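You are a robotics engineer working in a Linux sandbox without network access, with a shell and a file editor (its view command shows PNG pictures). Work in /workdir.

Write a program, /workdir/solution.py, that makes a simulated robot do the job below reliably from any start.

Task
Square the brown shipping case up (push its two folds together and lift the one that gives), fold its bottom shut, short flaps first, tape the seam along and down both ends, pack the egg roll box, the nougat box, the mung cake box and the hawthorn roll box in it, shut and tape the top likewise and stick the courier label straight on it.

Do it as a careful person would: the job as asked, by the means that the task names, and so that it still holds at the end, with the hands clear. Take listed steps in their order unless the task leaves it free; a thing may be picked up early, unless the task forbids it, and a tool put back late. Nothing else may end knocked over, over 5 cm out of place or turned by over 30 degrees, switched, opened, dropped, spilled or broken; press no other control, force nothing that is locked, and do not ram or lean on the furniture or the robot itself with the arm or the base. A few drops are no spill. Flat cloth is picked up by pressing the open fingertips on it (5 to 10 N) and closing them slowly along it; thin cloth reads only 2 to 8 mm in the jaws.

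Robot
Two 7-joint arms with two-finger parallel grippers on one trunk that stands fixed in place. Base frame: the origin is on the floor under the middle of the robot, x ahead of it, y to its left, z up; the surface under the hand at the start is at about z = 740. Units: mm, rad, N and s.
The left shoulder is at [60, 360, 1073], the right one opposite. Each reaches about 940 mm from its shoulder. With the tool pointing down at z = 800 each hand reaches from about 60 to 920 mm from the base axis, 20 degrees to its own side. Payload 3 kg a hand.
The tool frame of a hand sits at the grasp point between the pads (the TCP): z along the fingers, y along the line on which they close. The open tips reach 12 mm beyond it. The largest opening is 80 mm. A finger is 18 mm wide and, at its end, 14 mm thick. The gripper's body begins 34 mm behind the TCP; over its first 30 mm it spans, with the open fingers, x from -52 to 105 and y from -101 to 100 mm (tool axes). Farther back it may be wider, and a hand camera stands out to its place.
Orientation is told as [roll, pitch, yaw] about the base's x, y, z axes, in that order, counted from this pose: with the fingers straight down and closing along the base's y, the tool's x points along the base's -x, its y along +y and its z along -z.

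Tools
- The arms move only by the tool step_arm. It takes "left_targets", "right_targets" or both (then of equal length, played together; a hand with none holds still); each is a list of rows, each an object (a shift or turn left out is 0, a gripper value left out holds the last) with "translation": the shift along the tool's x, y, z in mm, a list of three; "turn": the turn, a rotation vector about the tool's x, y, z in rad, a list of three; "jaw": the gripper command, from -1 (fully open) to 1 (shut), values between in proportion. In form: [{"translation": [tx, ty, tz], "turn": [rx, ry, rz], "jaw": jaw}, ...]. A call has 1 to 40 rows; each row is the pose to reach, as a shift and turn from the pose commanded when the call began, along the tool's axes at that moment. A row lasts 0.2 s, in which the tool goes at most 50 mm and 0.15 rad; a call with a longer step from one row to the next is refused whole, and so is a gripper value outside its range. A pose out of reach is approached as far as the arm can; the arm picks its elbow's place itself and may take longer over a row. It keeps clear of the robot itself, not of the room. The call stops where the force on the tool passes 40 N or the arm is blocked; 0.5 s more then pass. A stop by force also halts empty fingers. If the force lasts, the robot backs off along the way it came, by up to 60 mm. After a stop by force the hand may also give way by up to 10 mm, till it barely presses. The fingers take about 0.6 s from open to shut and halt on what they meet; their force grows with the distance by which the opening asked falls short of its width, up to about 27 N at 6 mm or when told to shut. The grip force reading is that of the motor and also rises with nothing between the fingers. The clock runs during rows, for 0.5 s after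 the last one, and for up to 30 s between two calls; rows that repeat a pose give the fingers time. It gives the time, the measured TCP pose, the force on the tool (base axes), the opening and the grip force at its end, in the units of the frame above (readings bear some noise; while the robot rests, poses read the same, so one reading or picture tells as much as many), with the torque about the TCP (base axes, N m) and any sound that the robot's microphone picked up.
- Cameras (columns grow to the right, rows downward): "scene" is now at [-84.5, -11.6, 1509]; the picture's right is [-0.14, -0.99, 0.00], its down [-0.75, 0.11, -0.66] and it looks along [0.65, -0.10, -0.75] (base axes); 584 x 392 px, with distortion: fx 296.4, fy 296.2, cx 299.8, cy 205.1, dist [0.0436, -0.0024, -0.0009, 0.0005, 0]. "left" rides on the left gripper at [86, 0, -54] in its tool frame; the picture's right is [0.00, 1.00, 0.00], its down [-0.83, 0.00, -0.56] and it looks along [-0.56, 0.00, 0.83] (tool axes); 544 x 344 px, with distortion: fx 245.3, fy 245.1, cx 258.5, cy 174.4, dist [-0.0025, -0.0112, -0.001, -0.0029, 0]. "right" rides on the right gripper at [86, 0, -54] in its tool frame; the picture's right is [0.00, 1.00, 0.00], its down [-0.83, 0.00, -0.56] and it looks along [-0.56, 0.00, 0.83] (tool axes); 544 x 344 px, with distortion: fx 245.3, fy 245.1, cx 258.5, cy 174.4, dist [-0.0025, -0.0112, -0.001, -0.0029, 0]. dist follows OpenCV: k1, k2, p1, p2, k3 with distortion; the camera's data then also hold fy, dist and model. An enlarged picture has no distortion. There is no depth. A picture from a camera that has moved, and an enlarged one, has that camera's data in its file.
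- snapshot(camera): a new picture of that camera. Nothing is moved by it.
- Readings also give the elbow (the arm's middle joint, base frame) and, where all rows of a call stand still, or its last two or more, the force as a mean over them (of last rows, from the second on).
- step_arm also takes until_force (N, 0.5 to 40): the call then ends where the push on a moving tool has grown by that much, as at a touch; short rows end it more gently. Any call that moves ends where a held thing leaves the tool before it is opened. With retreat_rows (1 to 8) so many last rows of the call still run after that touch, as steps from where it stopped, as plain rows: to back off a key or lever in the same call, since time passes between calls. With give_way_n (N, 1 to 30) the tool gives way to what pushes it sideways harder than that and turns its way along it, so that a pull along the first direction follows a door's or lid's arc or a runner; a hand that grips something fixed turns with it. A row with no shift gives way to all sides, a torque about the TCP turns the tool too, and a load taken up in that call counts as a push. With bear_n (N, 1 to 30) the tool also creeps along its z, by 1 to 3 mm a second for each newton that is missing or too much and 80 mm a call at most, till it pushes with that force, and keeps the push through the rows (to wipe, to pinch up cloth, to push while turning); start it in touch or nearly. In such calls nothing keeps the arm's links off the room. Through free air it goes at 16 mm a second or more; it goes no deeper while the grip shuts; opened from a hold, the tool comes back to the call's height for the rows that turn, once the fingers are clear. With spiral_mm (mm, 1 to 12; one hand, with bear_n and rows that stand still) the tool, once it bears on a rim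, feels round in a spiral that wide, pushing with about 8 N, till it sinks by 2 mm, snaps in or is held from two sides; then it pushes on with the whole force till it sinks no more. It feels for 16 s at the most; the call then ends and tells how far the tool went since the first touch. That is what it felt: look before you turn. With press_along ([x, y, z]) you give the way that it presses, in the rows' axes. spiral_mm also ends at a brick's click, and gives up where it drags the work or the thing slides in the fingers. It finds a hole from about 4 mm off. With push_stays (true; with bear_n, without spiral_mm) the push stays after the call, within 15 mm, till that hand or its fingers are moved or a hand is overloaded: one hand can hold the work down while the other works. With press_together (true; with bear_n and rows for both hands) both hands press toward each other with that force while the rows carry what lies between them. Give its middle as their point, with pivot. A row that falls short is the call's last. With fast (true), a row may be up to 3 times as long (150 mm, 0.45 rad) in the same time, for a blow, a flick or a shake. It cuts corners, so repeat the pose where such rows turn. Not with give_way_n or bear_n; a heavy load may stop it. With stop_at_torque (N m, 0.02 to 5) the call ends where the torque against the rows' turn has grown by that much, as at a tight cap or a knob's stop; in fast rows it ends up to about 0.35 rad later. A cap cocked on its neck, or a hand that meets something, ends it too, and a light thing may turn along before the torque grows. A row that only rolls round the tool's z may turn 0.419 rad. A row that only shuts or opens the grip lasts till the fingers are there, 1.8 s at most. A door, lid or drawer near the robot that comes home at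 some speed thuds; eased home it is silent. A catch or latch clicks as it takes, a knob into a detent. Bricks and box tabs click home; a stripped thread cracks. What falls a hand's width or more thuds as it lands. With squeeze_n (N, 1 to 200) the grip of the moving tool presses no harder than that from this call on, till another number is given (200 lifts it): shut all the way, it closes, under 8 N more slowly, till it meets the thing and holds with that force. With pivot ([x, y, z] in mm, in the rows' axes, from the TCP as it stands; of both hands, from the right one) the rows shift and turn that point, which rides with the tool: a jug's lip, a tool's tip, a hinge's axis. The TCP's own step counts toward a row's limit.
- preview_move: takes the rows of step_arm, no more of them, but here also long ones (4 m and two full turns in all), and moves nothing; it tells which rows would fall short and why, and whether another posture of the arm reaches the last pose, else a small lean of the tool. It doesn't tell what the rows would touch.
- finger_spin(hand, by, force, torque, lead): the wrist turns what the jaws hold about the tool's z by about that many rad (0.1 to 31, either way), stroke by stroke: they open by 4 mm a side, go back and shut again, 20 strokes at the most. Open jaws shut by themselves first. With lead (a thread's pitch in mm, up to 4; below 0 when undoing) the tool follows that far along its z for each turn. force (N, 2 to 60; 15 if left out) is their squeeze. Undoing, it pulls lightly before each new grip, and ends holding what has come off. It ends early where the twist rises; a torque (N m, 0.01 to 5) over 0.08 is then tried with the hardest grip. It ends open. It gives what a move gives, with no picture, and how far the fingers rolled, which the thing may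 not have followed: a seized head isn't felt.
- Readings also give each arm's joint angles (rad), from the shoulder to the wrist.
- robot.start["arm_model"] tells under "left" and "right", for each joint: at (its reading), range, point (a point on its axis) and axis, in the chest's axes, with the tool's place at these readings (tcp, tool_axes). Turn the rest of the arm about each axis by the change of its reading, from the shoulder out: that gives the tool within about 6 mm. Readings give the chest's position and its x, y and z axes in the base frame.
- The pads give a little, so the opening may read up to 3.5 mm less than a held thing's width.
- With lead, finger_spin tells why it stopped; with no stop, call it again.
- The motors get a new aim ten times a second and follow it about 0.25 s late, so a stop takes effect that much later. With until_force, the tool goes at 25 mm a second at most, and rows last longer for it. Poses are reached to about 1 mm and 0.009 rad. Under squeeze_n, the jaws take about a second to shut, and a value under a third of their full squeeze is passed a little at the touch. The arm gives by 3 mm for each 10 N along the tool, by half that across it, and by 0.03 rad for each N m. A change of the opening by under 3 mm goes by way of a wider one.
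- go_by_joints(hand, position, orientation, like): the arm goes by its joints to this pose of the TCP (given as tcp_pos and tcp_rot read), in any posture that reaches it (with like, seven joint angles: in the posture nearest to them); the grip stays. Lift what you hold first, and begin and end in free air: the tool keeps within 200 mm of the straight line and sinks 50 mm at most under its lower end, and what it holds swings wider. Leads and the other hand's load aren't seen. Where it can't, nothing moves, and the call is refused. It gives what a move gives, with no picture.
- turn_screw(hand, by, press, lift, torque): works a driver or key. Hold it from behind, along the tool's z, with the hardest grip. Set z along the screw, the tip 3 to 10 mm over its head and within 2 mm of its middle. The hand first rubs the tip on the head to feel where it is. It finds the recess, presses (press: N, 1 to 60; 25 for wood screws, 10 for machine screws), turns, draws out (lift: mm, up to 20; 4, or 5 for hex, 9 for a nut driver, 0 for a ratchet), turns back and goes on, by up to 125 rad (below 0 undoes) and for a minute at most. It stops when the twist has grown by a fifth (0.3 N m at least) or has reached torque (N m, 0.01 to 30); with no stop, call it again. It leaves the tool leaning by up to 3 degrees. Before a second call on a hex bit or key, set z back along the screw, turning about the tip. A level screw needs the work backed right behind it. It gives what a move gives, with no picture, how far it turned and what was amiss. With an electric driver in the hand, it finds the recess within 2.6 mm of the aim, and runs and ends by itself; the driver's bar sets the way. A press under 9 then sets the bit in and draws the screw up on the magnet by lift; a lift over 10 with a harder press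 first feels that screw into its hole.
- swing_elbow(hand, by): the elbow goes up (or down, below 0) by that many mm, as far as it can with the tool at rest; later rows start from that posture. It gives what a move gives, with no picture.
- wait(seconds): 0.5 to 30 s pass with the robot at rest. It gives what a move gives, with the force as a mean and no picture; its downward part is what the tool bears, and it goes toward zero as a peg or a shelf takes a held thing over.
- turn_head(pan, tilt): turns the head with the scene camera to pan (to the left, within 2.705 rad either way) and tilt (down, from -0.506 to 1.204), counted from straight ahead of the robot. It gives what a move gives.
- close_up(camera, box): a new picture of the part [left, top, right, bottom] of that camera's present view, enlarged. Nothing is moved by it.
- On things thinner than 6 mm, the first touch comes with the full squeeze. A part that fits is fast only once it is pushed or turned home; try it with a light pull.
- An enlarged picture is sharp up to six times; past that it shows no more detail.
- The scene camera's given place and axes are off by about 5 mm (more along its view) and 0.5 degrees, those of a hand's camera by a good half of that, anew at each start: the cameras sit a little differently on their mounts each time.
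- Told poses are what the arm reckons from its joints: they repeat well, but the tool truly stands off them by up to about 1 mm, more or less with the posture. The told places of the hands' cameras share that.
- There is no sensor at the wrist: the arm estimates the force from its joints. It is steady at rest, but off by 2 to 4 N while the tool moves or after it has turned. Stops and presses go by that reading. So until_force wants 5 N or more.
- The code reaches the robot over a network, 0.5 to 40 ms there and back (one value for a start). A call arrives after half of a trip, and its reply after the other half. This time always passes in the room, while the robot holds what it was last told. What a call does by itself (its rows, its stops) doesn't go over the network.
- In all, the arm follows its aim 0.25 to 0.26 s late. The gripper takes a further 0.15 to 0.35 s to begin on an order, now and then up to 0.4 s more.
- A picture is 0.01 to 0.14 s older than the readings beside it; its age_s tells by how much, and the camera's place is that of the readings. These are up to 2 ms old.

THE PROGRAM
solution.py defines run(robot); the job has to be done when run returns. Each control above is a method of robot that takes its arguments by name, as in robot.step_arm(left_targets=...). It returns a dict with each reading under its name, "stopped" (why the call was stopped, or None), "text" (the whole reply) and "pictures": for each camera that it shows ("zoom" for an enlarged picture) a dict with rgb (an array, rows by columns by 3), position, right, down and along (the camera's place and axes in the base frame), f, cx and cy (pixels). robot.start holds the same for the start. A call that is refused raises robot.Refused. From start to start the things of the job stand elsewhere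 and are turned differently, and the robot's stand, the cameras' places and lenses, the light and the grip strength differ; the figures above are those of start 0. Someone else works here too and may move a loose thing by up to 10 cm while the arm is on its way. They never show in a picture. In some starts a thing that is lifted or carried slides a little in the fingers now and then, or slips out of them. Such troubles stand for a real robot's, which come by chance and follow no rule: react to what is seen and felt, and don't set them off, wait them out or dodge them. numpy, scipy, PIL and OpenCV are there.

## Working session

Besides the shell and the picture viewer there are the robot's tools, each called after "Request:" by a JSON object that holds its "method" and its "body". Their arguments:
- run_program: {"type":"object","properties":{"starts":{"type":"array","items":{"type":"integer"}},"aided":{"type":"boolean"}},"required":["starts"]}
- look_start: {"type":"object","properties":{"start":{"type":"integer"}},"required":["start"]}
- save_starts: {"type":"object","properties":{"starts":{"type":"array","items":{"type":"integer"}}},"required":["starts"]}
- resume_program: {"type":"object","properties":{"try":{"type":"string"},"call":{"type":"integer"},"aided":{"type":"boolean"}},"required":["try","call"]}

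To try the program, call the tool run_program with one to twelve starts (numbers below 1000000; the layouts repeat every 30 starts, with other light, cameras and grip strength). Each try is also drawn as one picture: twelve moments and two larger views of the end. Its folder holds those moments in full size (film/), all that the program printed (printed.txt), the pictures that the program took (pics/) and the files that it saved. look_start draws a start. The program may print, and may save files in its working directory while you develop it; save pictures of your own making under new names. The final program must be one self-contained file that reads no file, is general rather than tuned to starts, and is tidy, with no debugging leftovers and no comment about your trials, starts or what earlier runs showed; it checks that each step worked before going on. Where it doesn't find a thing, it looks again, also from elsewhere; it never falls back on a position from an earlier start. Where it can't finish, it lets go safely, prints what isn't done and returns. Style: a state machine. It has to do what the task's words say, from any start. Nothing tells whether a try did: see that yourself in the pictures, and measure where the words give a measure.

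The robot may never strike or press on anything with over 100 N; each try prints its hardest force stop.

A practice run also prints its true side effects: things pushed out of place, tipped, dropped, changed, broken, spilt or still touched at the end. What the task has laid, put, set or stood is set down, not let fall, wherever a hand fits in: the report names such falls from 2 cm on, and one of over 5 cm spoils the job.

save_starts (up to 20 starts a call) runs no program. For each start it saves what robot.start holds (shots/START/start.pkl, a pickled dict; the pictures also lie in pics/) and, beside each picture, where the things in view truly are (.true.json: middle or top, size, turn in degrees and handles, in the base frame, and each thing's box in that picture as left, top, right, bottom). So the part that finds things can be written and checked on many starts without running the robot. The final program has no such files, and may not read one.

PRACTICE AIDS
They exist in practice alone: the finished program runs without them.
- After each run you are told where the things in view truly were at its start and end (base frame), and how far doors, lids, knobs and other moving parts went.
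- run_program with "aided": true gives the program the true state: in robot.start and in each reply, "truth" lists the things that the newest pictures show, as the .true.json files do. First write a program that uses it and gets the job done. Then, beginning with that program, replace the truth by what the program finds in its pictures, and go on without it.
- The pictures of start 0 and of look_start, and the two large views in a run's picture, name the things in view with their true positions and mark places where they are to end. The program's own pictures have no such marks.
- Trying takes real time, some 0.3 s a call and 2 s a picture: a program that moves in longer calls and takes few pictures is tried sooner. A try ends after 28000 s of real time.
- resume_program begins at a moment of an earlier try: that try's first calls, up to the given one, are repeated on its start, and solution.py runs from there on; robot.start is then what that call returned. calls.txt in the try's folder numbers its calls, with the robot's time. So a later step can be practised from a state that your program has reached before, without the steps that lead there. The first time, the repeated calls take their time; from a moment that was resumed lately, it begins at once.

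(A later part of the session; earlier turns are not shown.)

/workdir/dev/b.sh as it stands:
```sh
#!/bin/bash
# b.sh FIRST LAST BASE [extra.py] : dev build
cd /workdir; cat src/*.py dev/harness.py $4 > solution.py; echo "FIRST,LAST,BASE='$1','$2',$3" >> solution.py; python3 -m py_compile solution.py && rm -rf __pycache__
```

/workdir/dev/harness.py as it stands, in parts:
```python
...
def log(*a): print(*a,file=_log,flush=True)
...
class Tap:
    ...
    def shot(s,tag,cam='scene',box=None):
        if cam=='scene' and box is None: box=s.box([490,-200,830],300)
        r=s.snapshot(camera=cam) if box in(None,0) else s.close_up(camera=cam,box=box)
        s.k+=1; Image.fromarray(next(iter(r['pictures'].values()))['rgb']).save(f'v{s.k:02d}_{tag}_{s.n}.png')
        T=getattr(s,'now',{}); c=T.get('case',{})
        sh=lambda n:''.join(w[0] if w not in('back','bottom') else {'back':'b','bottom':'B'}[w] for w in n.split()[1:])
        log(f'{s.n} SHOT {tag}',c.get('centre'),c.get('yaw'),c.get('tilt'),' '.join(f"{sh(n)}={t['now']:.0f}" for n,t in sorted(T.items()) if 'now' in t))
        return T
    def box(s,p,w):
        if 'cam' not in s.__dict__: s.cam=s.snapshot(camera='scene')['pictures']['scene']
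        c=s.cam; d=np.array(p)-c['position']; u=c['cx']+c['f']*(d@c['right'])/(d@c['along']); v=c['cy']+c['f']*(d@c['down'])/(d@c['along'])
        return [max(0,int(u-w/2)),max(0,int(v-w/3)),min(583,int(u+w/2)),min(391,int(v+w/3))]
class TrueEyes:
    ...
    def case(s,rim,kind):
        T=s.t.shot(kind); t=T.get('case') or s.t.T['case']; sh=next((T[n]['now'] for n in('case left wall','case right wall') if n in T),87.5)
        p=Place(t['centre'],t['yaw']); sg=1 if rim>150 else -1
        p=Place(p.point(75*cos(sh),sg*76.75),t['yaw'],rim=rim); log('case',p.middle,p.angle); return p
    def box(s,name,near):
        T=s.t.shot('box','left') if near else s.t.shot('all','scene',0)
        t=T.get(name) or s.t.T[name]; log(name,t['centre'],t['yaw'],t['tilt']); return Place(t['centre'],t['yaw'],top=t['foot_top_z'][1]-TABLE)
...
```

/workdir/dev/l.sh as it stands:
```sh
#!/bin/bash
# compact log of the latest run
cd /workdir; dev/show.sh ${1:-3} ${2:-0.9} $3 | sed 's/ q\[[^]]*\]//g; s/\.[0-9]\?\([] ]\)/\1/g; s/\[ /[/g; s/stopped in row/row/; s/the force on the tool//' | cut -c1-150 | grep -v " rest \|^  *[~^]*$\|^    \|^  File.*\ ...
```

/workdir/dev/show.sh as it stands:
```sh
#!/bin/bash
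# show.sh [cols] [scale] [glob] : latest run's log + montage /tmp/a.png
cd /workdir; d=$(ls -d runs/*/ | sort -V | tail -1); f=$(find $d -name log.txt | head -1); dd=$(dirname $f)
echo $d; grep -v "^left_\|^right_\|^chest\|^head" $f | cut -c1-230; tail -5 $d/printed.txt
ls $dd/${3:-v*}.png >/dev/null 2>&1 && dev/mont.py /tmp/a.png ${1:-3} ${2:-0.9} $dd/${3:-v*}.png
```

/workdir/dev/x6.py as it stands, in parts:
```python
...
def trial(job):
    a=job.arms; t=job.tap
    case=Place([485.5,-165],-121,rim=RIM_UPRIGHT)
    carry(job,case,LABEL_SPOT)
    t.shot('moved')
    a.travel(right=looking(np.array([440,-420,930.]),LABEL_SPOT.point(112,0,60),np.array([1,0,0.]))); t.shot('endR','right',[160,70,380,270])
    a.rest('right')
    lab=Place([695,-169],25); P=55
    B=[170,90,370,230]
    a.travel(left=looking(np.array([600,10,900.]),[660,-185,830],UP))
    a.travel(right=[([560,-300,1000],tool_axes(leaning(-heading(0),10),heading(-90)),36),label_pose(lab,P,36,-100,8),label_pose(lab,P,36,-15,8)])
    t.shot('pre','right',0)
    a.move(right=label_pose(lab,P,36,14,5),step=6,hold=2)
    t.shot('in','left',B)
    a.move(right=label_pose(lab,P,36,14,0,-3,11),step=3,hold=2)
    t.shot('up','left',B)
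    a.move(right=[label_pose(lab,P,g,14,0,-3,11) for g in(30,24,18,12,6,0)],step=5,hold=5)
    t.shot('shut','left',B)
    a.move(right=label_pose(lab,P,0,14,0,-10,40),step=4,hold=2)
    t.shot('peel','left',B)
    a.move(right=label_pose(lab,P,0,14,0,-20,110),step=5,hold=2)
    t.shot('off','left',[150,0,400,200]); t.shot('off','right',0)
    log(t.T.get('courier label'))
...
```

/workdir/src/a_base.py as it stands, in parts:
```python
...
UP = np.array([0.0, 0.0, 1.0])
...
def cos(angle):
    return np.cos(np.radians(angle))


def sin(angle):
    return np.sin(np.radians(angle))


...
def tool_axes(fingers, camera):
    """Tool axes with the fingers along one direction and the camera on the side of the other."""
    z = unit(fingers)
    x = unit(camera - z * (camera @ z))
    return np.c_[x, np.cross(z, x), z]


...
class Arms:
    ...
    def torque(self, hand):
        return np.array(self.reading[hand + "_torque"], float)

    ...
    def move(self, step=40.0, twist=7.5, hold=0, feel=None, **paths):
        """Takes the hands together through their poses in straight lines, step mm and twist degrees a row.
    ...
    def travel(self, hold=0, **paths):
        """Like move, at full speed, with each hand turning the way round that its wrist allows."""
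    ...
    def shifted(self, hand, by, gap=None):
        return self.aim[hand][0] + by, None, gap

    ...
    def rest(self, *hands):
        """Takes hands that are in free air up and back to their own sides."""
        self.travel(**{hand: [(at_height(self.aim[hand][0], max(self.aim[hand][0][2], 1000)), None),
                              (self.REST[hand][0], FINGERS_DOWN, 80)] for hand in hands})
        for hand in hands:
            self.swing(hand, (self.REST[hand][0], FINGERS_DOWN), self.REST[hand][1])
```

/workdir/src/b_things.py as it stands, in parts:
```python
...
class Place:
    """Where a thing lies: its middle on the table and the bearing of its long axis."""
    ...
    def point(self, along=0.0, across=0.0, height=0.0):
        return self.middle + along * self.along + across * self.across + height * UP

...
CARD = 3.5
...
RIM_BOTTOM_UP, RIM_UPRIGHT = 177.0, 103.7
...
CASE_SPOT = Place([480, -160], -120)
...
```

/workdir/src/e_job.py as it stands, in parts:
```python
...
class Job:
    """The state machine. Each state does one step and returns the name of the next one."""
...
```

View /tmp/a.png

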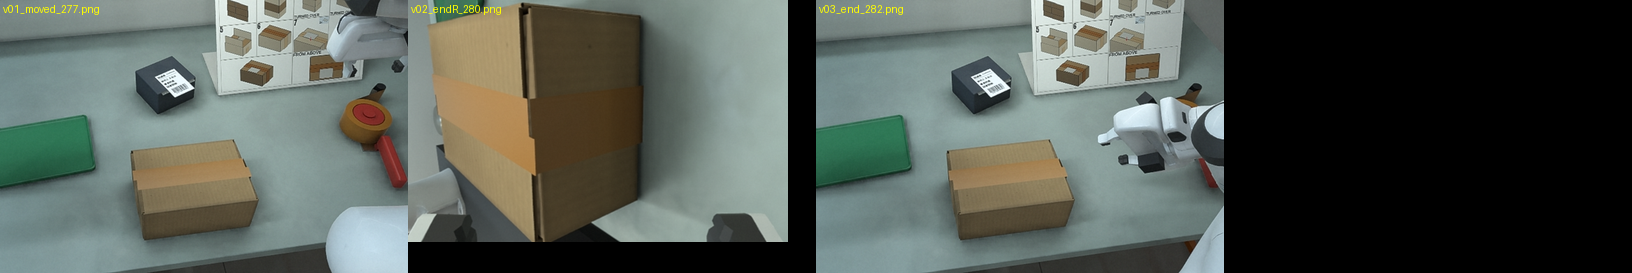

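```bash
cd /workdir
python3 - <<'E'
s=open('/workdir/dev/x6.py').read()
a=s.index("    case=Place([485.5"); b=s.index("    lab=Place")
open('/workdir/dev/x6b.py','w').write(s[:a]+s[b:])
E
dev/b.sh trial none 276 dev/x6b.py; grep -h " tape " runs/054_start0/log.txt | tail -12 | sed 's/ q\[[^]]*\]//g'
```

```text
104 tape R[ 482.7 -159. 1112.6] F[ 4. 12. 4.] g23 Tb665 g22.7 rip
105 tape R[ 466.3 -193.5 1112.7] F[1. 5. 6.] g22 Tb-112 g21.8 rip
106 tape R[ 450.9 -224.6 1112.5] F[1. 6. 7.] g22 Tb-22 g21.8 rip
107 tape R[ 435.6 -255.6 1112.4] F[-0. 6. 7.] g22 Tb-62 g21.8 rip
108 tape R[ 366.5 -398. 1040.8] F[-1. 2. -4.] g22 Tb-322 g22.1 
109 tape R[ 369.4 -392.3 1028.9] F[-4. -3. -2.] g22 Tb-941 g22.3 rip
110 tape R[ 369.5 -392.1 989.7] F[-2. -2. -3.] g22 Tb-834 g22.5 rip
111 tape R[ 376.6 -376.5 1006.8] F[-2. -1. -3.] g22 Tb-593 g22.5 
112 tape R[ 383.5 -362.4 1018.4] F[-2. -1. -5.] g22 Tb-798 g22.5 snap
113 tape L[ 317.7 -94.8 1027.9] F[ 1. -1. 1.] g80 R[ 386. -359.4 1133.8] F[-0. 3. -4.] g22 Tb-390 g22.1 
116 tape R[ 487.9 -567.1 1032. ] F[ 1. 1. -5.] g22 Tb-306 g21.8 
117 tape R[ 456.2 -635.7 1018.7] F[ 2. -1. -5.] g22 Tb-135 g21.8 
```

Request:
{"method": "resume_program", "body": {"try": "061_start0", "call": 276, "aided": true}}

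```text
start 0: the program ran to its end; ended at 689 s after 4 calls; force stops 0; side effects: none; picture: runs/062_start0/film.png
truly, at the start (base frame, mm): brown shipping case middle [445.0, -214.0, 742.0], turned -74.0 degrees; egg roll box middle [613.0, 237.0, 767.0], turned -82.0 degrees; brown shipping case inside top [402.0, -226.0, 818.0], turned -74.0 degrees; nougat box middle [530.0, 229.0, 763.0], turned -87.0 degrees; mung cake box middle [624.0, 119.0, 765.0], turned -88.0 degrees; hawthorn roll box middle [541.0, 111.0, 766.0], turned -83.0 degrees; courier label middle [695.0, -169.0, 815.0], turned -65.0 degrees; brown shipping case back wall middle [485.0, -358.0, 751.0], turned to 178.0 degrees (shut 90.0, open 0.0); brown shipping case back top flap middle [571.0, -334.0, 751.0], turned to 0.0 degrees (shut 90.0, open 0.0); brown shipping case back bottom flap middle [399.0, -382.0, 751.0], turned to 0.0 degrees (shut 90.0, open 0.0); green order tray middle [577.0, 174.0, 746.0], turned -175.0 degrees; brown shipping case front top flap middle [530.0, -190.0, 742.0], turned to 0.0 degrees (shut 90.0, open 0.0); brown shipping case left wall middle [435.0, -180.0, 748.0], turned to 2.0 degrees (shut 90.0, open 0.0); brown shipping case front bottom flap middle [359.0, -237.0, 742.0], turned to 0.0 degrees (shut 90.0, open 0.0); brown shipping case left top flap middle [517.0, -157.0, 748.0], turned to 0.0 degrees (shut 90.0, open 0.0); brown shipping case left bottom flap middle [354.0, -202.0, 748.0], turned to 0.0 degrees (shut 90.0, open 0.0)
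truly, at the end (base frame, mm): brown shipping case middle [462.0, -147.0, 792.0], turned -90.0 degrees; courier label middle [695.0, -169.0, 815.0], turned -65.0 degrees; green order tray middle [577.0, 174.0, 746.0], turned -175.0 degrees; brown shipping case left wall middle [385.0, -38.0, 792.0], turned to 87.5 degrees (shut 90.0, open 0.0); brown shipping case left top flap middle [387.0, -76.0, 839.0], turned to 89.9 degrees (shut 90.0, open 0.0); brown shipping case front top flap middle [424.0, -146.0, 843.0], turned to 90.2 degrees (shut 90.0, open 0.0); label feeder middle [729.0, -152.0, 777.0], turned -65.0 degrees; brown shipping case back top flap middle [347.0, -153.0, 843.0], turned to 90.2 degrees (shut 90.0, open 0.0); brown shipping case right top flap middle [384.0, -223.0, 839.0], turned to 89.9 degrees (shut 90.0, open 0.0); red tape gun middle [498.0, -626.0, 769.0], turned -12.0 degrees; brown shipping case right wall middle [385.0, -261.0, 792.0], turned to 87.5 degrees (shut 90.0, open 0.0); brown shipping case back wall middle [309.0, -153.0, 792.0], turned to 92.5 degrees (shut 90.0, open 0.0); shipping case leaflet middle [805.0, -502.0, 873.0], turned -89.0 degrees
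truly, parts that move: brown shipping case back wall turns from 90 (shut) to 0 (open) degrees: 178 at the start, 92.5 to 178 on the way, 92.5 at the end; brown shipping case back top flap turns from 90 (shut) to 0 (open) degrees: 0 at the start, 0 to 90.2 on the way, 90.2 at the end; brown shipping case back bottom flap turns from 90 (shut) to 0 (open) degrees: 0 at the start, 0 to 0 on the way, 0 at the end; brown shipping case front top flap turns from 90 (shut) to 0 (open) degrees: 0 at the start, 0 to 90.2 on the way, 90.2 at the end; brown shipping case left wall turns from 90 (shut) to 0 (open) degrees: 2 at the start, 2 to 87.5 on the way, 87.5 at the end; brown shipping case front bottom flap turns from 90 (shut) to 0 (open) degrees: 0 at the start, 0 to 0 on the way, 0 at the end; brown shipping case left top flap turns from 90 (shut) to 0 (open) degrees: 0 at the start, 0 to 89.9 on the way, 89.9 at the end; brown shipping case left bottom flap turns from 90 (shut) to 0 (open) degrees: 0 at the start, 0 to 0 on the way, 0 at the end
```

```bash
cd /workdir && dev/l.sh 4 0.7 | tail -42
```

```text
runs/062_start0/
== trial from call 276
277 trial L[545 91 911] F[1 1 -0] g80 
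278 trial L[577 28 879] F[-0 0 -1] g80  REACH left hand out of reach, approached as far as the arm can: row 8 (row 8: joint 2, 7 at its end (1 is at t
Traceback (most recent call last):
  File "solution.py", line 830, in trial
  File "solution.py", line 169, in travel
<run_path>.Setback: a move was cut short (out of reach)

280 SHOT end [462.0, -147.0, 792] -90 90 btf=90 bw=92 ftf=90 ltf=90 lw=88 rtf=90 rw=88
12:36:54
```

View /tmp/a.png

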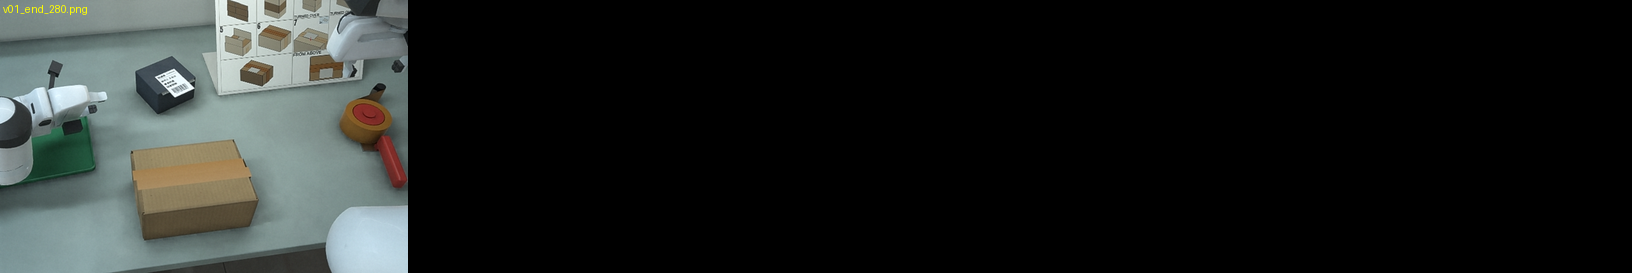

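```bash
cd /workdir && sed -i 's/a.travel(left=looking(np.array(\[600,10,900.\]),\[660,-185,830\],UP))/a.travel(left=looking(np.array([575,60,900.]),[660,-185,830],-UP))/' dev/x6b.py && sed -i "s/s.k+=1; Image.fromarray(next(iter(r\['pictures'\].values()))\['rgb'\]).save/s.k+=1; pc=next(iter(r['pictures'].values())); Image.fromarray(pc['rgb'][::-1,::-1] if pc['down'][2]>.6 else pc['rgb']).save/" dev/harness.py && sed -i 's/B=\[170,90,370,230\]/B=[185,115,335,225]/; s/\[150,0,400,200\]/[160,150,360,330]/' dev/x6b.py && dev/b.sh trial none 276 dev/x6b.py
```

```text
(no output)
```

Request:
{"method": "resume_program", "body": {"try": "061_start0", "call": 276, "aided": true}}

```text
start 0: the program ran to its end; ended at 705 s after 16 calls; force stops 0; side effects: order label is still touched; picture: runs/063_start0/film.png
truly, at the start (base frame, mm): brown shipping case middle [445.0, -214.0, 742.0], turned -74.0 degrees; egg roll box middle [613.0, 237.0, 767.0], turned -82.0 degrees; brown shipping case inside top [402.0, -226.0, 818.0], turned -74.0 degrees; nougat box middle [530.0, 229.0, 763.0], turned -87.0 degrees; mung cake box middle [624.0, 119.0, 765.0], turned -88.0 degrees; hawthorn roll box middle [541.0, 111.0, 766.0], turned -83.0 degrees; courier label middle [695.0, -169.0, 815.0], turned -65.0 degrees; brown shipping case back wall middle [485.0, -358.0, 751.0], turned to 178.0 degrees (shut 90.0, open 0.0); brown shipping case back top flap middle [571.0, -334.0, 751.0], turned to 0.0 degrees (shut 90.0, open 0.0); brown shipping case back bottom flap middle [399.0, -382.0, 751.0], turned to 0.0 degrees (shut 90.0, open 0.0); green order tray middle [577.0, 174.0, 746.0], turned -175.0 degrees; brown shipping case front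 top flap middle [530.0, -190.0, 742.0], turned to 0.0 degrees (shut 90.0, open 0.0); brown shipping case left wall middle [435.0, -180.0, 748.0], turned to 2.0 degrees (shut 90.0, open 0.0); brown shipping case front bottom flap middle [359.0, -237.0, 742.0], turned to 0.0 degrees (shut 90.0, open 0.0); brown shipping case left top flap middle [517.0, -157.0, 748.0], turned to 0.0 degrees (shut 90.0, open 0.0); brown shipping case left bottom flap middle [354.0, -202.0, 748.0], turned to 0.0 degrees (shut 90.0, open 0.0)
truly, at the end (base frame, mm): brown shipping case middle [462.0, -147.0, 792.0], turned -90.0 degrees; courier label middle [694.0, -169.0, 889.0], turned -65.0 degrees; label feeder middle [729.0, -152.0, 777.0], turned -65.0 degrees; brown shipping case front top flap middle [424.0, -146.0, 843.0], turned to 90.2 degrees (shut 90.0, open 0.0); brown shipping case left top flap middle [387.0, -76.0, 839.0], turned to 89.9 degrees (shut 90.0, open 0.0); brown shipping case left wall middle [385.0, -38.0, 792.0], turned to 87.5 degrees (shut 90.0, open 0.0); green order tray middle [577.0, 174.0, 746.0], turned -175.0 degrees; brown shipping case front bottom flap middle [424.0, -146.0, 742.0], turned to 90.0 degrees (shut 90.0, open 0.0); brown shipping case back top flap middle [347.0, -153.0, 843.0], turned to 90.2 degrees (shut 90.0, open 0.0); brown shipping case right top flap middle [384.0, -223.0, 839.0], turned to 89.9 degrees (shut 90.0, open 0.0); brown shipping case right wall middle [385.0, -261.0, 792.0], turned to 87.5 degrees (shut 90.0, open 0.0); brown shipping case back wall middle [309.0, -153.0, 792.0], turned to 92.5 degrees (shut 90.0, open 0.0); shipping case leaflet middle [805.0, -502.0, 873.0], turned -89.0 degrees
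truly, parts that move: brown shipping case back wall turns from 90 (shut) to 0 (open) degrees: 178 at the start, 92.5 to 178 on the way, 92.5 at the end; brown shipping case back top flap turns from 90 (shut) to 0 (open) degrees: 0 at the start, 0 to 90.2 on the way, 90.2 at the end; brown shipping case back bottom flap turns from 90 (shut) to 0 (open) degrees: 0 at the start, 0 to 0 on the way, 0 at the end; brown shipping case front top flap turns from 90 (shut) to 0 (open) degrees: 0 at the start, 0 to 90.2 on the way, 90.2 at the end; brown shipping case left wall turns from 90 (shut) to 0 (open) degrees: 2 at the start, 2 to 87.5 on the way, 87.5 at the end; brown shipping case front bottom flap turns from 90 (shut) to 0 (open) degrees: 0 at the start, 0 to 90 on the way, 90 at the end; brown shipping case left top flap turns from 90 (shut) to 0 (open) degrees: 0 at the start, 0 to 89.9 on the way, 89.9 at the end; brown shipping case left bottom flap turns from 90 (shut) to 0 (open) degrees: 0 at the start, 0 to 0 on the way, 0 at the end
```

```bash
cd /workdir && dev/l.sh 4 0.7 | tail -42
```

```text
runs/063_start0/
== trial from call 276
277 trial L[608 -35 914] F[-0 2 1] g80 
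278 trial R[647 -190 843] F[-1 -6 1] g36 
279 SHOT pre [462.0, -147.0, 792] -90 90 btf=90 bw=92 ftf=90 ltf=90 lw=88 rtf=90
280 trial R[664 -181 821] F[-2 -6 2] g36 
281 SHOT in [462.0, -147.0, 792] -90 90 btf=90 bw=92 ftf=90 ltf=90 lw=88 rtf=90
282 trial R[671 -178 836] F[-2 -7 2] g36 
283 SHOT up [462.0, -147.0, 792] -90 90 btf=90 bw=92 ftf=90 ltf=90 lw=88 rtf=90
284 trial R[662 -182 836] F[4 0 19] g1 
285 SHOT shut [462.0, -147.0, 792] -90 90 btf=90 bw=92 ftf=90 ltf=90 lw=88 rtf=90
286 trial R[664 -181 855] F[-2 -6 -0] g0 
287 SHOT peel [462.0, -147.0, 792] -90 90 btf=90 bw=92 ftf=90 ltf=90 lw=88 rtf=90
288 trial R[672 -177 924] F[-2 -7 1] g0 
289 SHOT off [462.0, -147.0, 792] -90 90 btf=90 bw=92 ftf=90 ltf=90 lw=88 rtf=90
290 SHOT off [462.0, -147.0, 792] -90 90 btf=90 bw=92 fBf=90 ftf=90 ltf=90 lw=88 rtf=90
{'name': 'courier label', 'centre': [694.0, -169.0, 889], 'size': [60.0, 90.0, 0], 'yaw': -65.0, 'tilt': 59, 'foot_top_z': [850.0, 927]}
== end at call 290
292 SHOT end [462.0, -147.0, 792] -90 90 btf=90 bw=92 fBf=90 ftf=90 ltf=90 lw=88 rtf=90 rw=88
12:39:34
```

View /tmp/a.png

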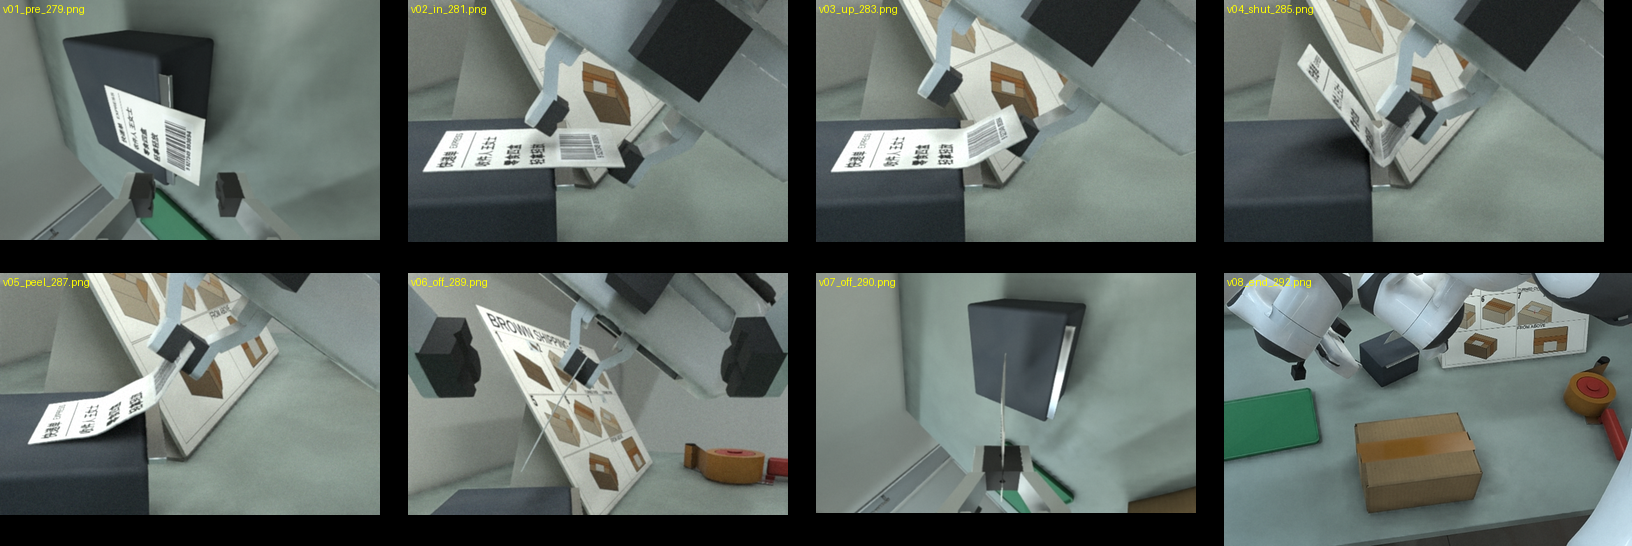

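```bash
cd /workdir
cat > dev/x7.py <<'E'
LABEL_SPOT=Place([385.5,-149.5],-90,rim=RIM_UPRIGHT)
def lay(case,angle,pitch=62,up=0,back=0,gap=None):
    far=case.point(-45,38,case.rim+CARD/2+.5)
    z=-case.along*cos(pitch)-UP*sin(pitch)
    hinge=far+59.5*(case.along*cos(angle)+UP*sin(angle))
    return hinge-z*27+up*UP+back*case.along,tool_axes(z,case.across),gap
def trial(job):
    a=job.arms; t=job.tap; c=LABEL_SPOT
    def shot(tag): t.shot(tag,'scene',t.box([423,-160,860],90)); l=t.T.get('courier label'); log('   ',l and (l['centre'],l['yaw'],l['tilt'],l['foot_top_z']))
    a.rest('left')
    a.travel(right=[a.shifted('right',60*UP),lay(c,62,up=70),lay(c,62,up=12)],hold=2); shot('over')
    a.move(right=[lay(c,x) for x in (62,52,42,32)],step=4,hold=2); shot('half')
    a.move(right=[lay(c,x) for x in (22,12,5,0)],step=4,hold=2); shot('flat')
    a.move(right=lay(c,0,gap=10),hold=5); shot('open')
    a.move(right=lay(c,0,up=2,back=12),step=3,hold=2); shot('back')
    a.move(right=lay(c,0,up=4,back=35),step=3,hold=2); shot('back2')
    a.move(right=lay(c,0,up=60,back=60),step=10,hold=2); shot('away')
Job.trial=trial
E
dev/b.sh trial none 288 dev/x7.py
```

```text
(no output)
```

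Request:
{"method": "resume_program", "body": {"try": "063_start0", "call": 288, "aided": true}}

```text
start 0: the program ran to its end; ended at 730 s after 18 calls; force stops 0; side effects: none; picture: runs/064_start0/film.png
truly, at the start (base frame, mm): brown shipping case middle [445.0, -214.0, 742.0], turned -74.0 degrees; egg roll box middle [613.0, 237.0, 767.0], turned -82.0 degrees; brown shipping case inside top [402.0, -226.0, 818.0], turned -74.0 degrees; nougat box middle [530.0, 229.0, 763.0], turned -87.0 degrees; mung cake box middle [624.0, 119.0, 765.0], turned -88.0 degrees; hawthorn roll box middle [541.0, 111.0, 766.0], turned -83.0 degrees; courier label middle [695.0, -169.0, 815.0], turned -65.0 degrees; brown shipping case back wall middle [485.0, -358.0, 751.0], turned to 178.0 degrees (shut 90.0, open 0.0); brown shipping case back top flap middle [571.0, -334.0, 751.0], turned to 0.0 degrees (shut 90.0, open 0.0); brown shipping case back bottom flap middle [399.0, -382.0, 751.0], turned to 0.0 degrees (shut 90.0, open 0.0); green order tray middle [577.0, 174.0, 746.0], turned -175.0 degrees; brown shipping case front top flap middle [530.0, -190.0, 742.0], turned to 0.0 degrees (shut 90.0, open 0.0); brown shipping case left wall middle [435.0, -180.0, 748.0], turned to 2.0 degrees (shut 90.0, open 0.0); brown shipping case front bottom flap middle [359.0, -237.0, 742.0], turned to 0.0 degrees (shut 90.0, open 0.0); brown shipping case left top flap middle [517.0, -157.0, 748.0], turned to 0.0 degrees (shut 90.0, open 0.0); brown shipping case left bottom flap middle [354.0, -202.0, 748.0], turned to 0.0 degrees (shut 90.0, open 0.0)
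truly, at the end (base frame, mm): brown shipping case middle [462.0, -146.0, 792.0], turned -90.0 degrees; courier label middle [425.0, -149.0, 845.0], turned 0.0 degrees; brown shipping case right top flap middle [384.0, -223.0, 839.0], turned to 89.8 degrees (shut 90.0, open 0.0); brown shipping case front top flap middle [424.0, -146.0, 843.0], turned to 90.1 degrees (shut 90.0, open 0.0); brown shipping case back top flap middle [347.0, -153.0, 843.0], turned to 90.1 degrees (shut 90.0, open 0.0); brown shipping case right wall middle [385.0, -261.0, 792.0], turned to 87.5 degrees (shut 90.0, open 0.0); brown shipping case left top flap middle [387.0, -76.0, 839.0], turned to 89.8 degrees (shut 90.0, open 0.0); brown shipping case back wall middle [309.0, -153.0, 792.0], turned to 92.5 degrees (shut 90.0, open 0.0); brown shipping case left wall middle [385.0, -38.0, 792.0], turned to 87.5 degrees (shut 90.0, open 0.0); label feeder middle [729.0, -152.0, 777.0], turned -65.0 degrees; green order tray middle [577.0, 174.0, 746.0], turned -175.0 degrees; red tape gun middle [498.0, -626.0, 769.0], turned -12.0 degrees
truly, parts that move: brown shipping case back wall turns from 90 (shut) to 0 (open) degrees: 178 at the start, 92.5 to 178 on the way, 92.5 at the end; brown shipping case back top flap turns from 90 (shut) to 0 (open) degrees: 0 at the start, 0 to 90.2 on the way, 90.1 at the end; brown shipping case back bottom flap turns from 90 (shut) to 0 (open) degrees: 0 at the start, 0 to 0 on the way, 0 at the end; brown shipping case front top flap turns from 90 (shut) to 0 (open) degrees: 0 at the start, 0 to 90.2 on the way, 90.1 at the end; brown shipping case left wall turns from 90 (shut) to 0 (open) degrees: 2 at the start, 2 to 87.5 on the way, 87.5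 at the end; brown shipping case front bottom flap turns from 90 (shut) to 0 (open) degrees: 0 at the start, 0 to 0 on the way, 0 at the end; brown shipping case left top flap turns from 90 (shut) to 0 (open) degrees: 0 at the start, 0 to 89.9 on the way, 89.8 at the end; brown shipping case left bottom flap turns from 90 (shut) to 0 (open) degrees: 0 at the start, 0 to 0 on the way, 0 at the end
```

```bash
cd /workdir && sed -i 's/\\|^    \\|/\\|^    [a-z^~]\\|/' dev/l.sh; dev/l.sh 4 0.7 | tail -42
```

```text
runs/064_start0/
== trial from call 288
291 trial R[423 -145 934] F[-2 -7 1] g0 
293 SHOT over [462.0, -147.0, 792] -90 90 btf=90 bw=92 ftf=90 ltf=90 lw=88 rtf=90 rw=88
    ([425.0, -128.0, 895], 0.0, 65, [855.0, 936])
294 trial R[423 -167 901] F[-3 -7 2] g0 
295 SHOT half [462.0, -147.0, 792] -90 90 btf=90 bw=92 ftf=90 ltf=90 lw=88 rtf=90 rw=88
    ([425.0, -137.0, 874], 0.0, 40, [845.0, 903])
296 trial R[423 -177 869] F[-3 -6 2] g0 
297 SHOT flat [462.0, -146.0, 792] -90 90 btf=90 bw=92 ftf=90 ltf=90 lw=88 rtf=90 rw=88
    ([425.0, -141.0, 858], 0.0, 0, [845.0, 872])
298 trial R[423 -177 869] F[-3 -7 1] g10 
299 SHOT open [462.0, -146.0, 792] -90 90 btf=90 bw=92 ftf=90 ltf=90 lw=88 rtf=90 rw=88
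    ([425.0, -144.0, 857], 0.0, 2, [845.0, 870])
300 trial R[423 -189 871] F[-3 -6 2] g10 
301 SHOT back [462.0, -146.0, 792] -90 90 btf=90 bw=92 ftf=90 ltf=90 lw=88 rtf=90 rw=88
    ([425.0, -148.0, 854], 0.0, 13, [845.0, 864])
302 trial R[423 -212 873] F[-3 -6 3] g10 
303 SHOT back2 [462.0, -146.0, 792] -90 90 btf=90 bw=92 ftf=90 ltf=90 lw=88 rtf=90 rw=88
    ([425.0, -149.0, 845], 0.0, 0, [845.0, 845])
304 trial R[423 -237 929] F[-3 -7 1] g10 
305 SHOT away [462.0, -146.0, 792] -90 90 btf=90 bw=92 ftf=90 ltf=90 lw=88 rtf=90 rw=88
    ([425.0, -149.0, 845], 0.0, 0, [845.0, 845])
== end at call 305
306 SHOT end [462.0, -146.0, 792] -90 90 btf=90 bw=92 ftf=90 ltf=90 lw=88 rtf=90 rw=88
12:44:11
```

View /tmp/a.png

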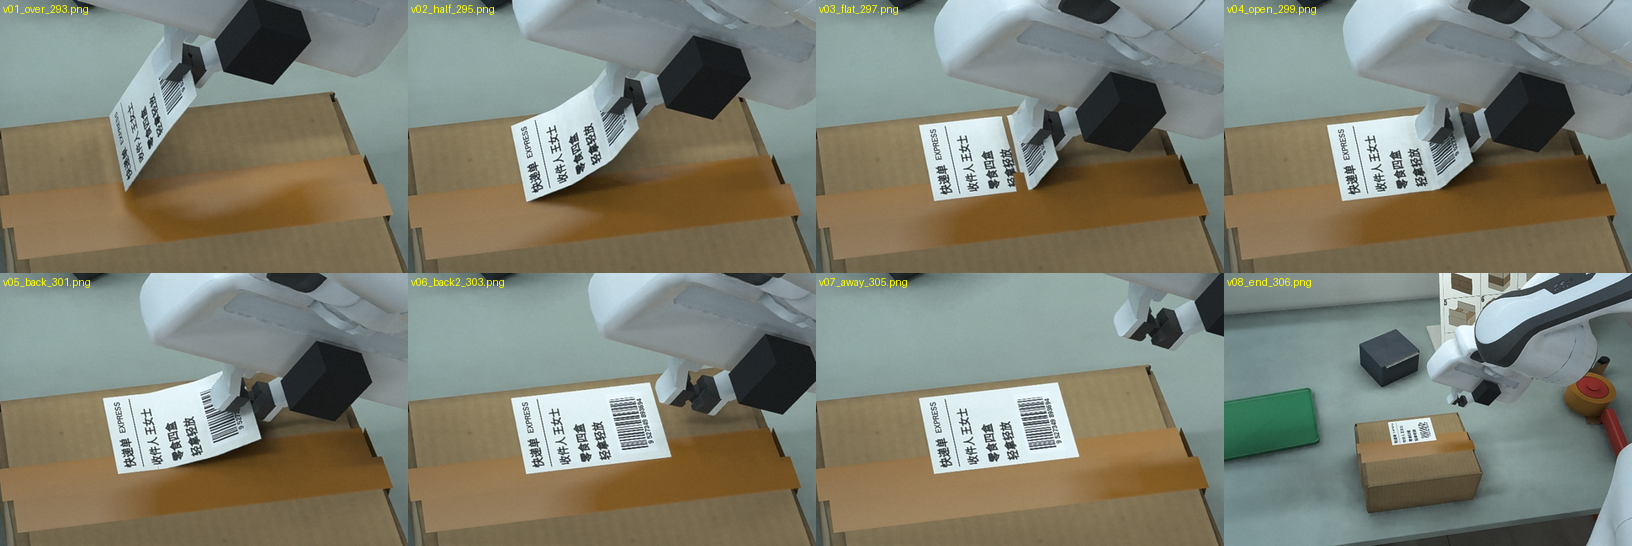

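```bash
cd /workdir
cat > dev/x8.py <<'E'
def trial(job):
    a=job.arms; t=job.tap
    a.aim['right']=(a.aim['right'][0]-CASE_SPOT.along*1.5,a.aim['right'][1])
    B=t.box([425,-270,820],70)
    t.shot('s','scene',B)
    for i in range(8):
        a.move(right=a.shifted('right',-5*UP),step=4,hold=3); log('  depth',-14-5*i-5,np.array(a.torque('right'))@CASE_SPOT.across)
        if i in(1,3,5,7): t.shot('s','scene',B)
    t.shot('r','right',0)
Job.trial=trial
E
dev/b.sh trial none 252 dev/x8.py
```

```text
(no output)
```

Request:
{"method": "resume_program", "body": {"try": "058_start0", "call": 252, "aided": true}}

```text
start 0: the program ran to its end; ended at 633 s after 16 calls; force stops 0; side effects: order back top is still touched; order gun is still touched; picture: runs/065_start0/film.png
truly, at the start (base frame, mm): brown shipping case middle [445.0, -214.0, 742.0], turned -74.0 degrees; egg roll box middle [613.0, 237.0, 767.0], turned -82.0 degrees; brown shipping case inside top [402.0, -226.0, 818.0], turned -74.0 degrees; nougat box middle [530.0, 229.0, 763.0], turned -87.0 degrees; mung cake box middle [624.0, 119.0, 765.0], turned -88.0 degrees; hawthorn roll box middle [541.0, 111.0, 766.0], turned -83.0 degrees; courier label middle [695.0, -169.0, 815.0], turned -65.0 degrees; brown shipping case back wall middle [485.0, -358.0, 751.0], turned to 178.0 degrees (shut 90.0, open 0.0); brown shipping case back top flap middle [571.0, -334.0, 751.0], turned to 0.0 degrees (shut 90.0, open 0.0); brown shipping case back bottom flap middle [399.0, -382.0, 751.0], turned to 0.0 degrees (shut 90.0, open 0.0); green order tray middle [577.0, 174.0, 746.0], turned -175.0 degrees; brown shipping case front top flap middle [530.0, -190.0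, 742.0], turned to 0.0 degrees (shut 90.0, open 0.0); brown shipping case left wall middle [435.0, -180.0, 748.0], turned to 2.0 degrees (shut 90.0, open 0.0); brown shipping case front bottom flap middle [359.0, -237.0, 742.0], turned to 0.0 degrees (shut 90.0, open 0.0); brown shipping case left top flap middle [517.0, -157.0, 748.0], turned to 0.0 degrees (shut 90.0, open 0.0); brown shipping case left bottom flap middle [354.0, -202.0, 748.0], turned to 0.0 degrees (shut 90.0, open 0.0)
truly, at the end (base frame, mm): brown shipping case middle [553.0, -201.0, 792.0], turned -121.0 degrees; courier label middle [695.0, -169.0, 815.0], turned -65.0 degrees; brown shipping case back top flap middle [451.0, -148.0, 843.0], turned to 90.2 degrees (shut 90.0, open 0.0); red tape gun middle [375.0, -350.0, 906.0], turned 60.0 degrees; brown shipping case back wall middle [418.0, -129.0, 792.0], turned to 92.5 degrees (shut 90.0, open 0.0); brown shipping case right top flap middle [447.0, -227.0, 839.0], turned to 89.9 degrees (shut 90.0, open 0.0); brown shipping case front top flap middle [521.0, -182.0, 843.0], turned to 90.2 degrees (shut 90.0, open 0.0); brown shipping case right wall middle [429.0, -261.0, 792.0], turned to 87.5 degrees (shut 90.0, open 0.0); label feeder middle [729.0, -152.0, 777.0], turned -65.0 degrees; green order tray middle [577.0, 174.0, 746.0], turned -175.0 degrees
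truly, parts that move: brown shipping case back wall turns from 90 (shut) to 0 (open) degrees: 178 at the start, 92.5 to 178 on the way, 92.5 at the end; brown shipping case back top flap turns from 90 (shut) to 0 (open) degrees: 0 at the start, 0 to 90.3 on the way, 90.2 at the end; brown shipping case back bottom flap turns from 90 (shut) to 0 (open) degrees: 0 at the start, 0 to 0 on the way, 0 at the end; brown shipping case front top flap turns from 90 (shut) to 0 (open) degrees: 0 at the start, 0 to 90.3 on the way, 90.2 at the end; brown shipping case left wall turns from 90 (shut) to 0 (open) degrees: 2 at the start, 2 to 2 on the way, 2 at the end; brown shipping case front bottom flap turns from 90 (shut) to 0 (open) degrees: 0 at the start, 0 to 0 on the way, 0 at the end; brown shipping case left top flap turns from 90 (shut) to 0 (open) degrees: 0 at the start, 0 to 90 on the way, 89.9 at the end; brown shipping case left bottom flap turns from 90 (shut) to 0 (open) degrees: 0 at the start, 0 to 0 on the way, 0 at the end
```

```bash
cd /workdir && dev/l.sh 4 0.7 | tail -42
```

```text
runs/065_start0/
== trial from call 252
254 SHOT s [553.0, -201.0, 792] -121 90 btf=90 bw=92 ftf=90 ltf=90 rtf=90 rw=88
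255 trial R[352 -385 948] F[-3 -3 -2] g22 rip
  depth -19 -1.0737048957087498
256 trial R[352 -385 943] F[-3 -1 -3] g22 
  depth -24 -0.948801085141084
257 SHOT s [553.0, -201.0, 792] -121 90 btf=90 bw=92 ftf=90 ltf=90 rtf=90 rw=88
258 trial R[352 -386 938] F[-2 -1 -1] g22 
  depth -29 -0.852820323027551
259 trial R[352 -385 933] F[-4 -1 -2] g22 
  depth -34 -0.877820323027551
260 SHOT s [553.0, -201.0, 792] -121 90 btf=90 bw=92 ftf=90 ltf=90 rtf=90 rw=88
261 trial R[352 -385 928] F[-3 -1 -2] g22 rip
  depth -39 -0.8181793068761734
262 trial R[352 -384 923 ] F[-3 -2 -2] g22 
  depth -44 -0.8331793068761734
263 SHOT s [553.0, -201.0, 792] -121 90 btf=90 bw=92 ftf=90 ltf=90 rtf=90 rw=88
264 trial R[352 -385 918] F[-4 -2 -3] g22 snap, rip
  depth -49 -0.8441600689897065
265 trial R[352 -385 913] F[-3 -0 -3] g22 
  depth -54 -0.8471985447626401
266 SHOT s [553.0, -201.0, 792] -121 90 btf=90 bw=92 ftf=90 ltf=90 rtf=90 rw=88
267 SHOT r [553.0, -201.0, 792] -121 90 btf=90 bw=92 ftf=90 rtf=90 rw=88
== end at call 267
268 SHOT end [553.0, -201.0, 792] -121 90 btf=90 bw=92 ftf=90 rtf=90 rw=88
12:51:35
```

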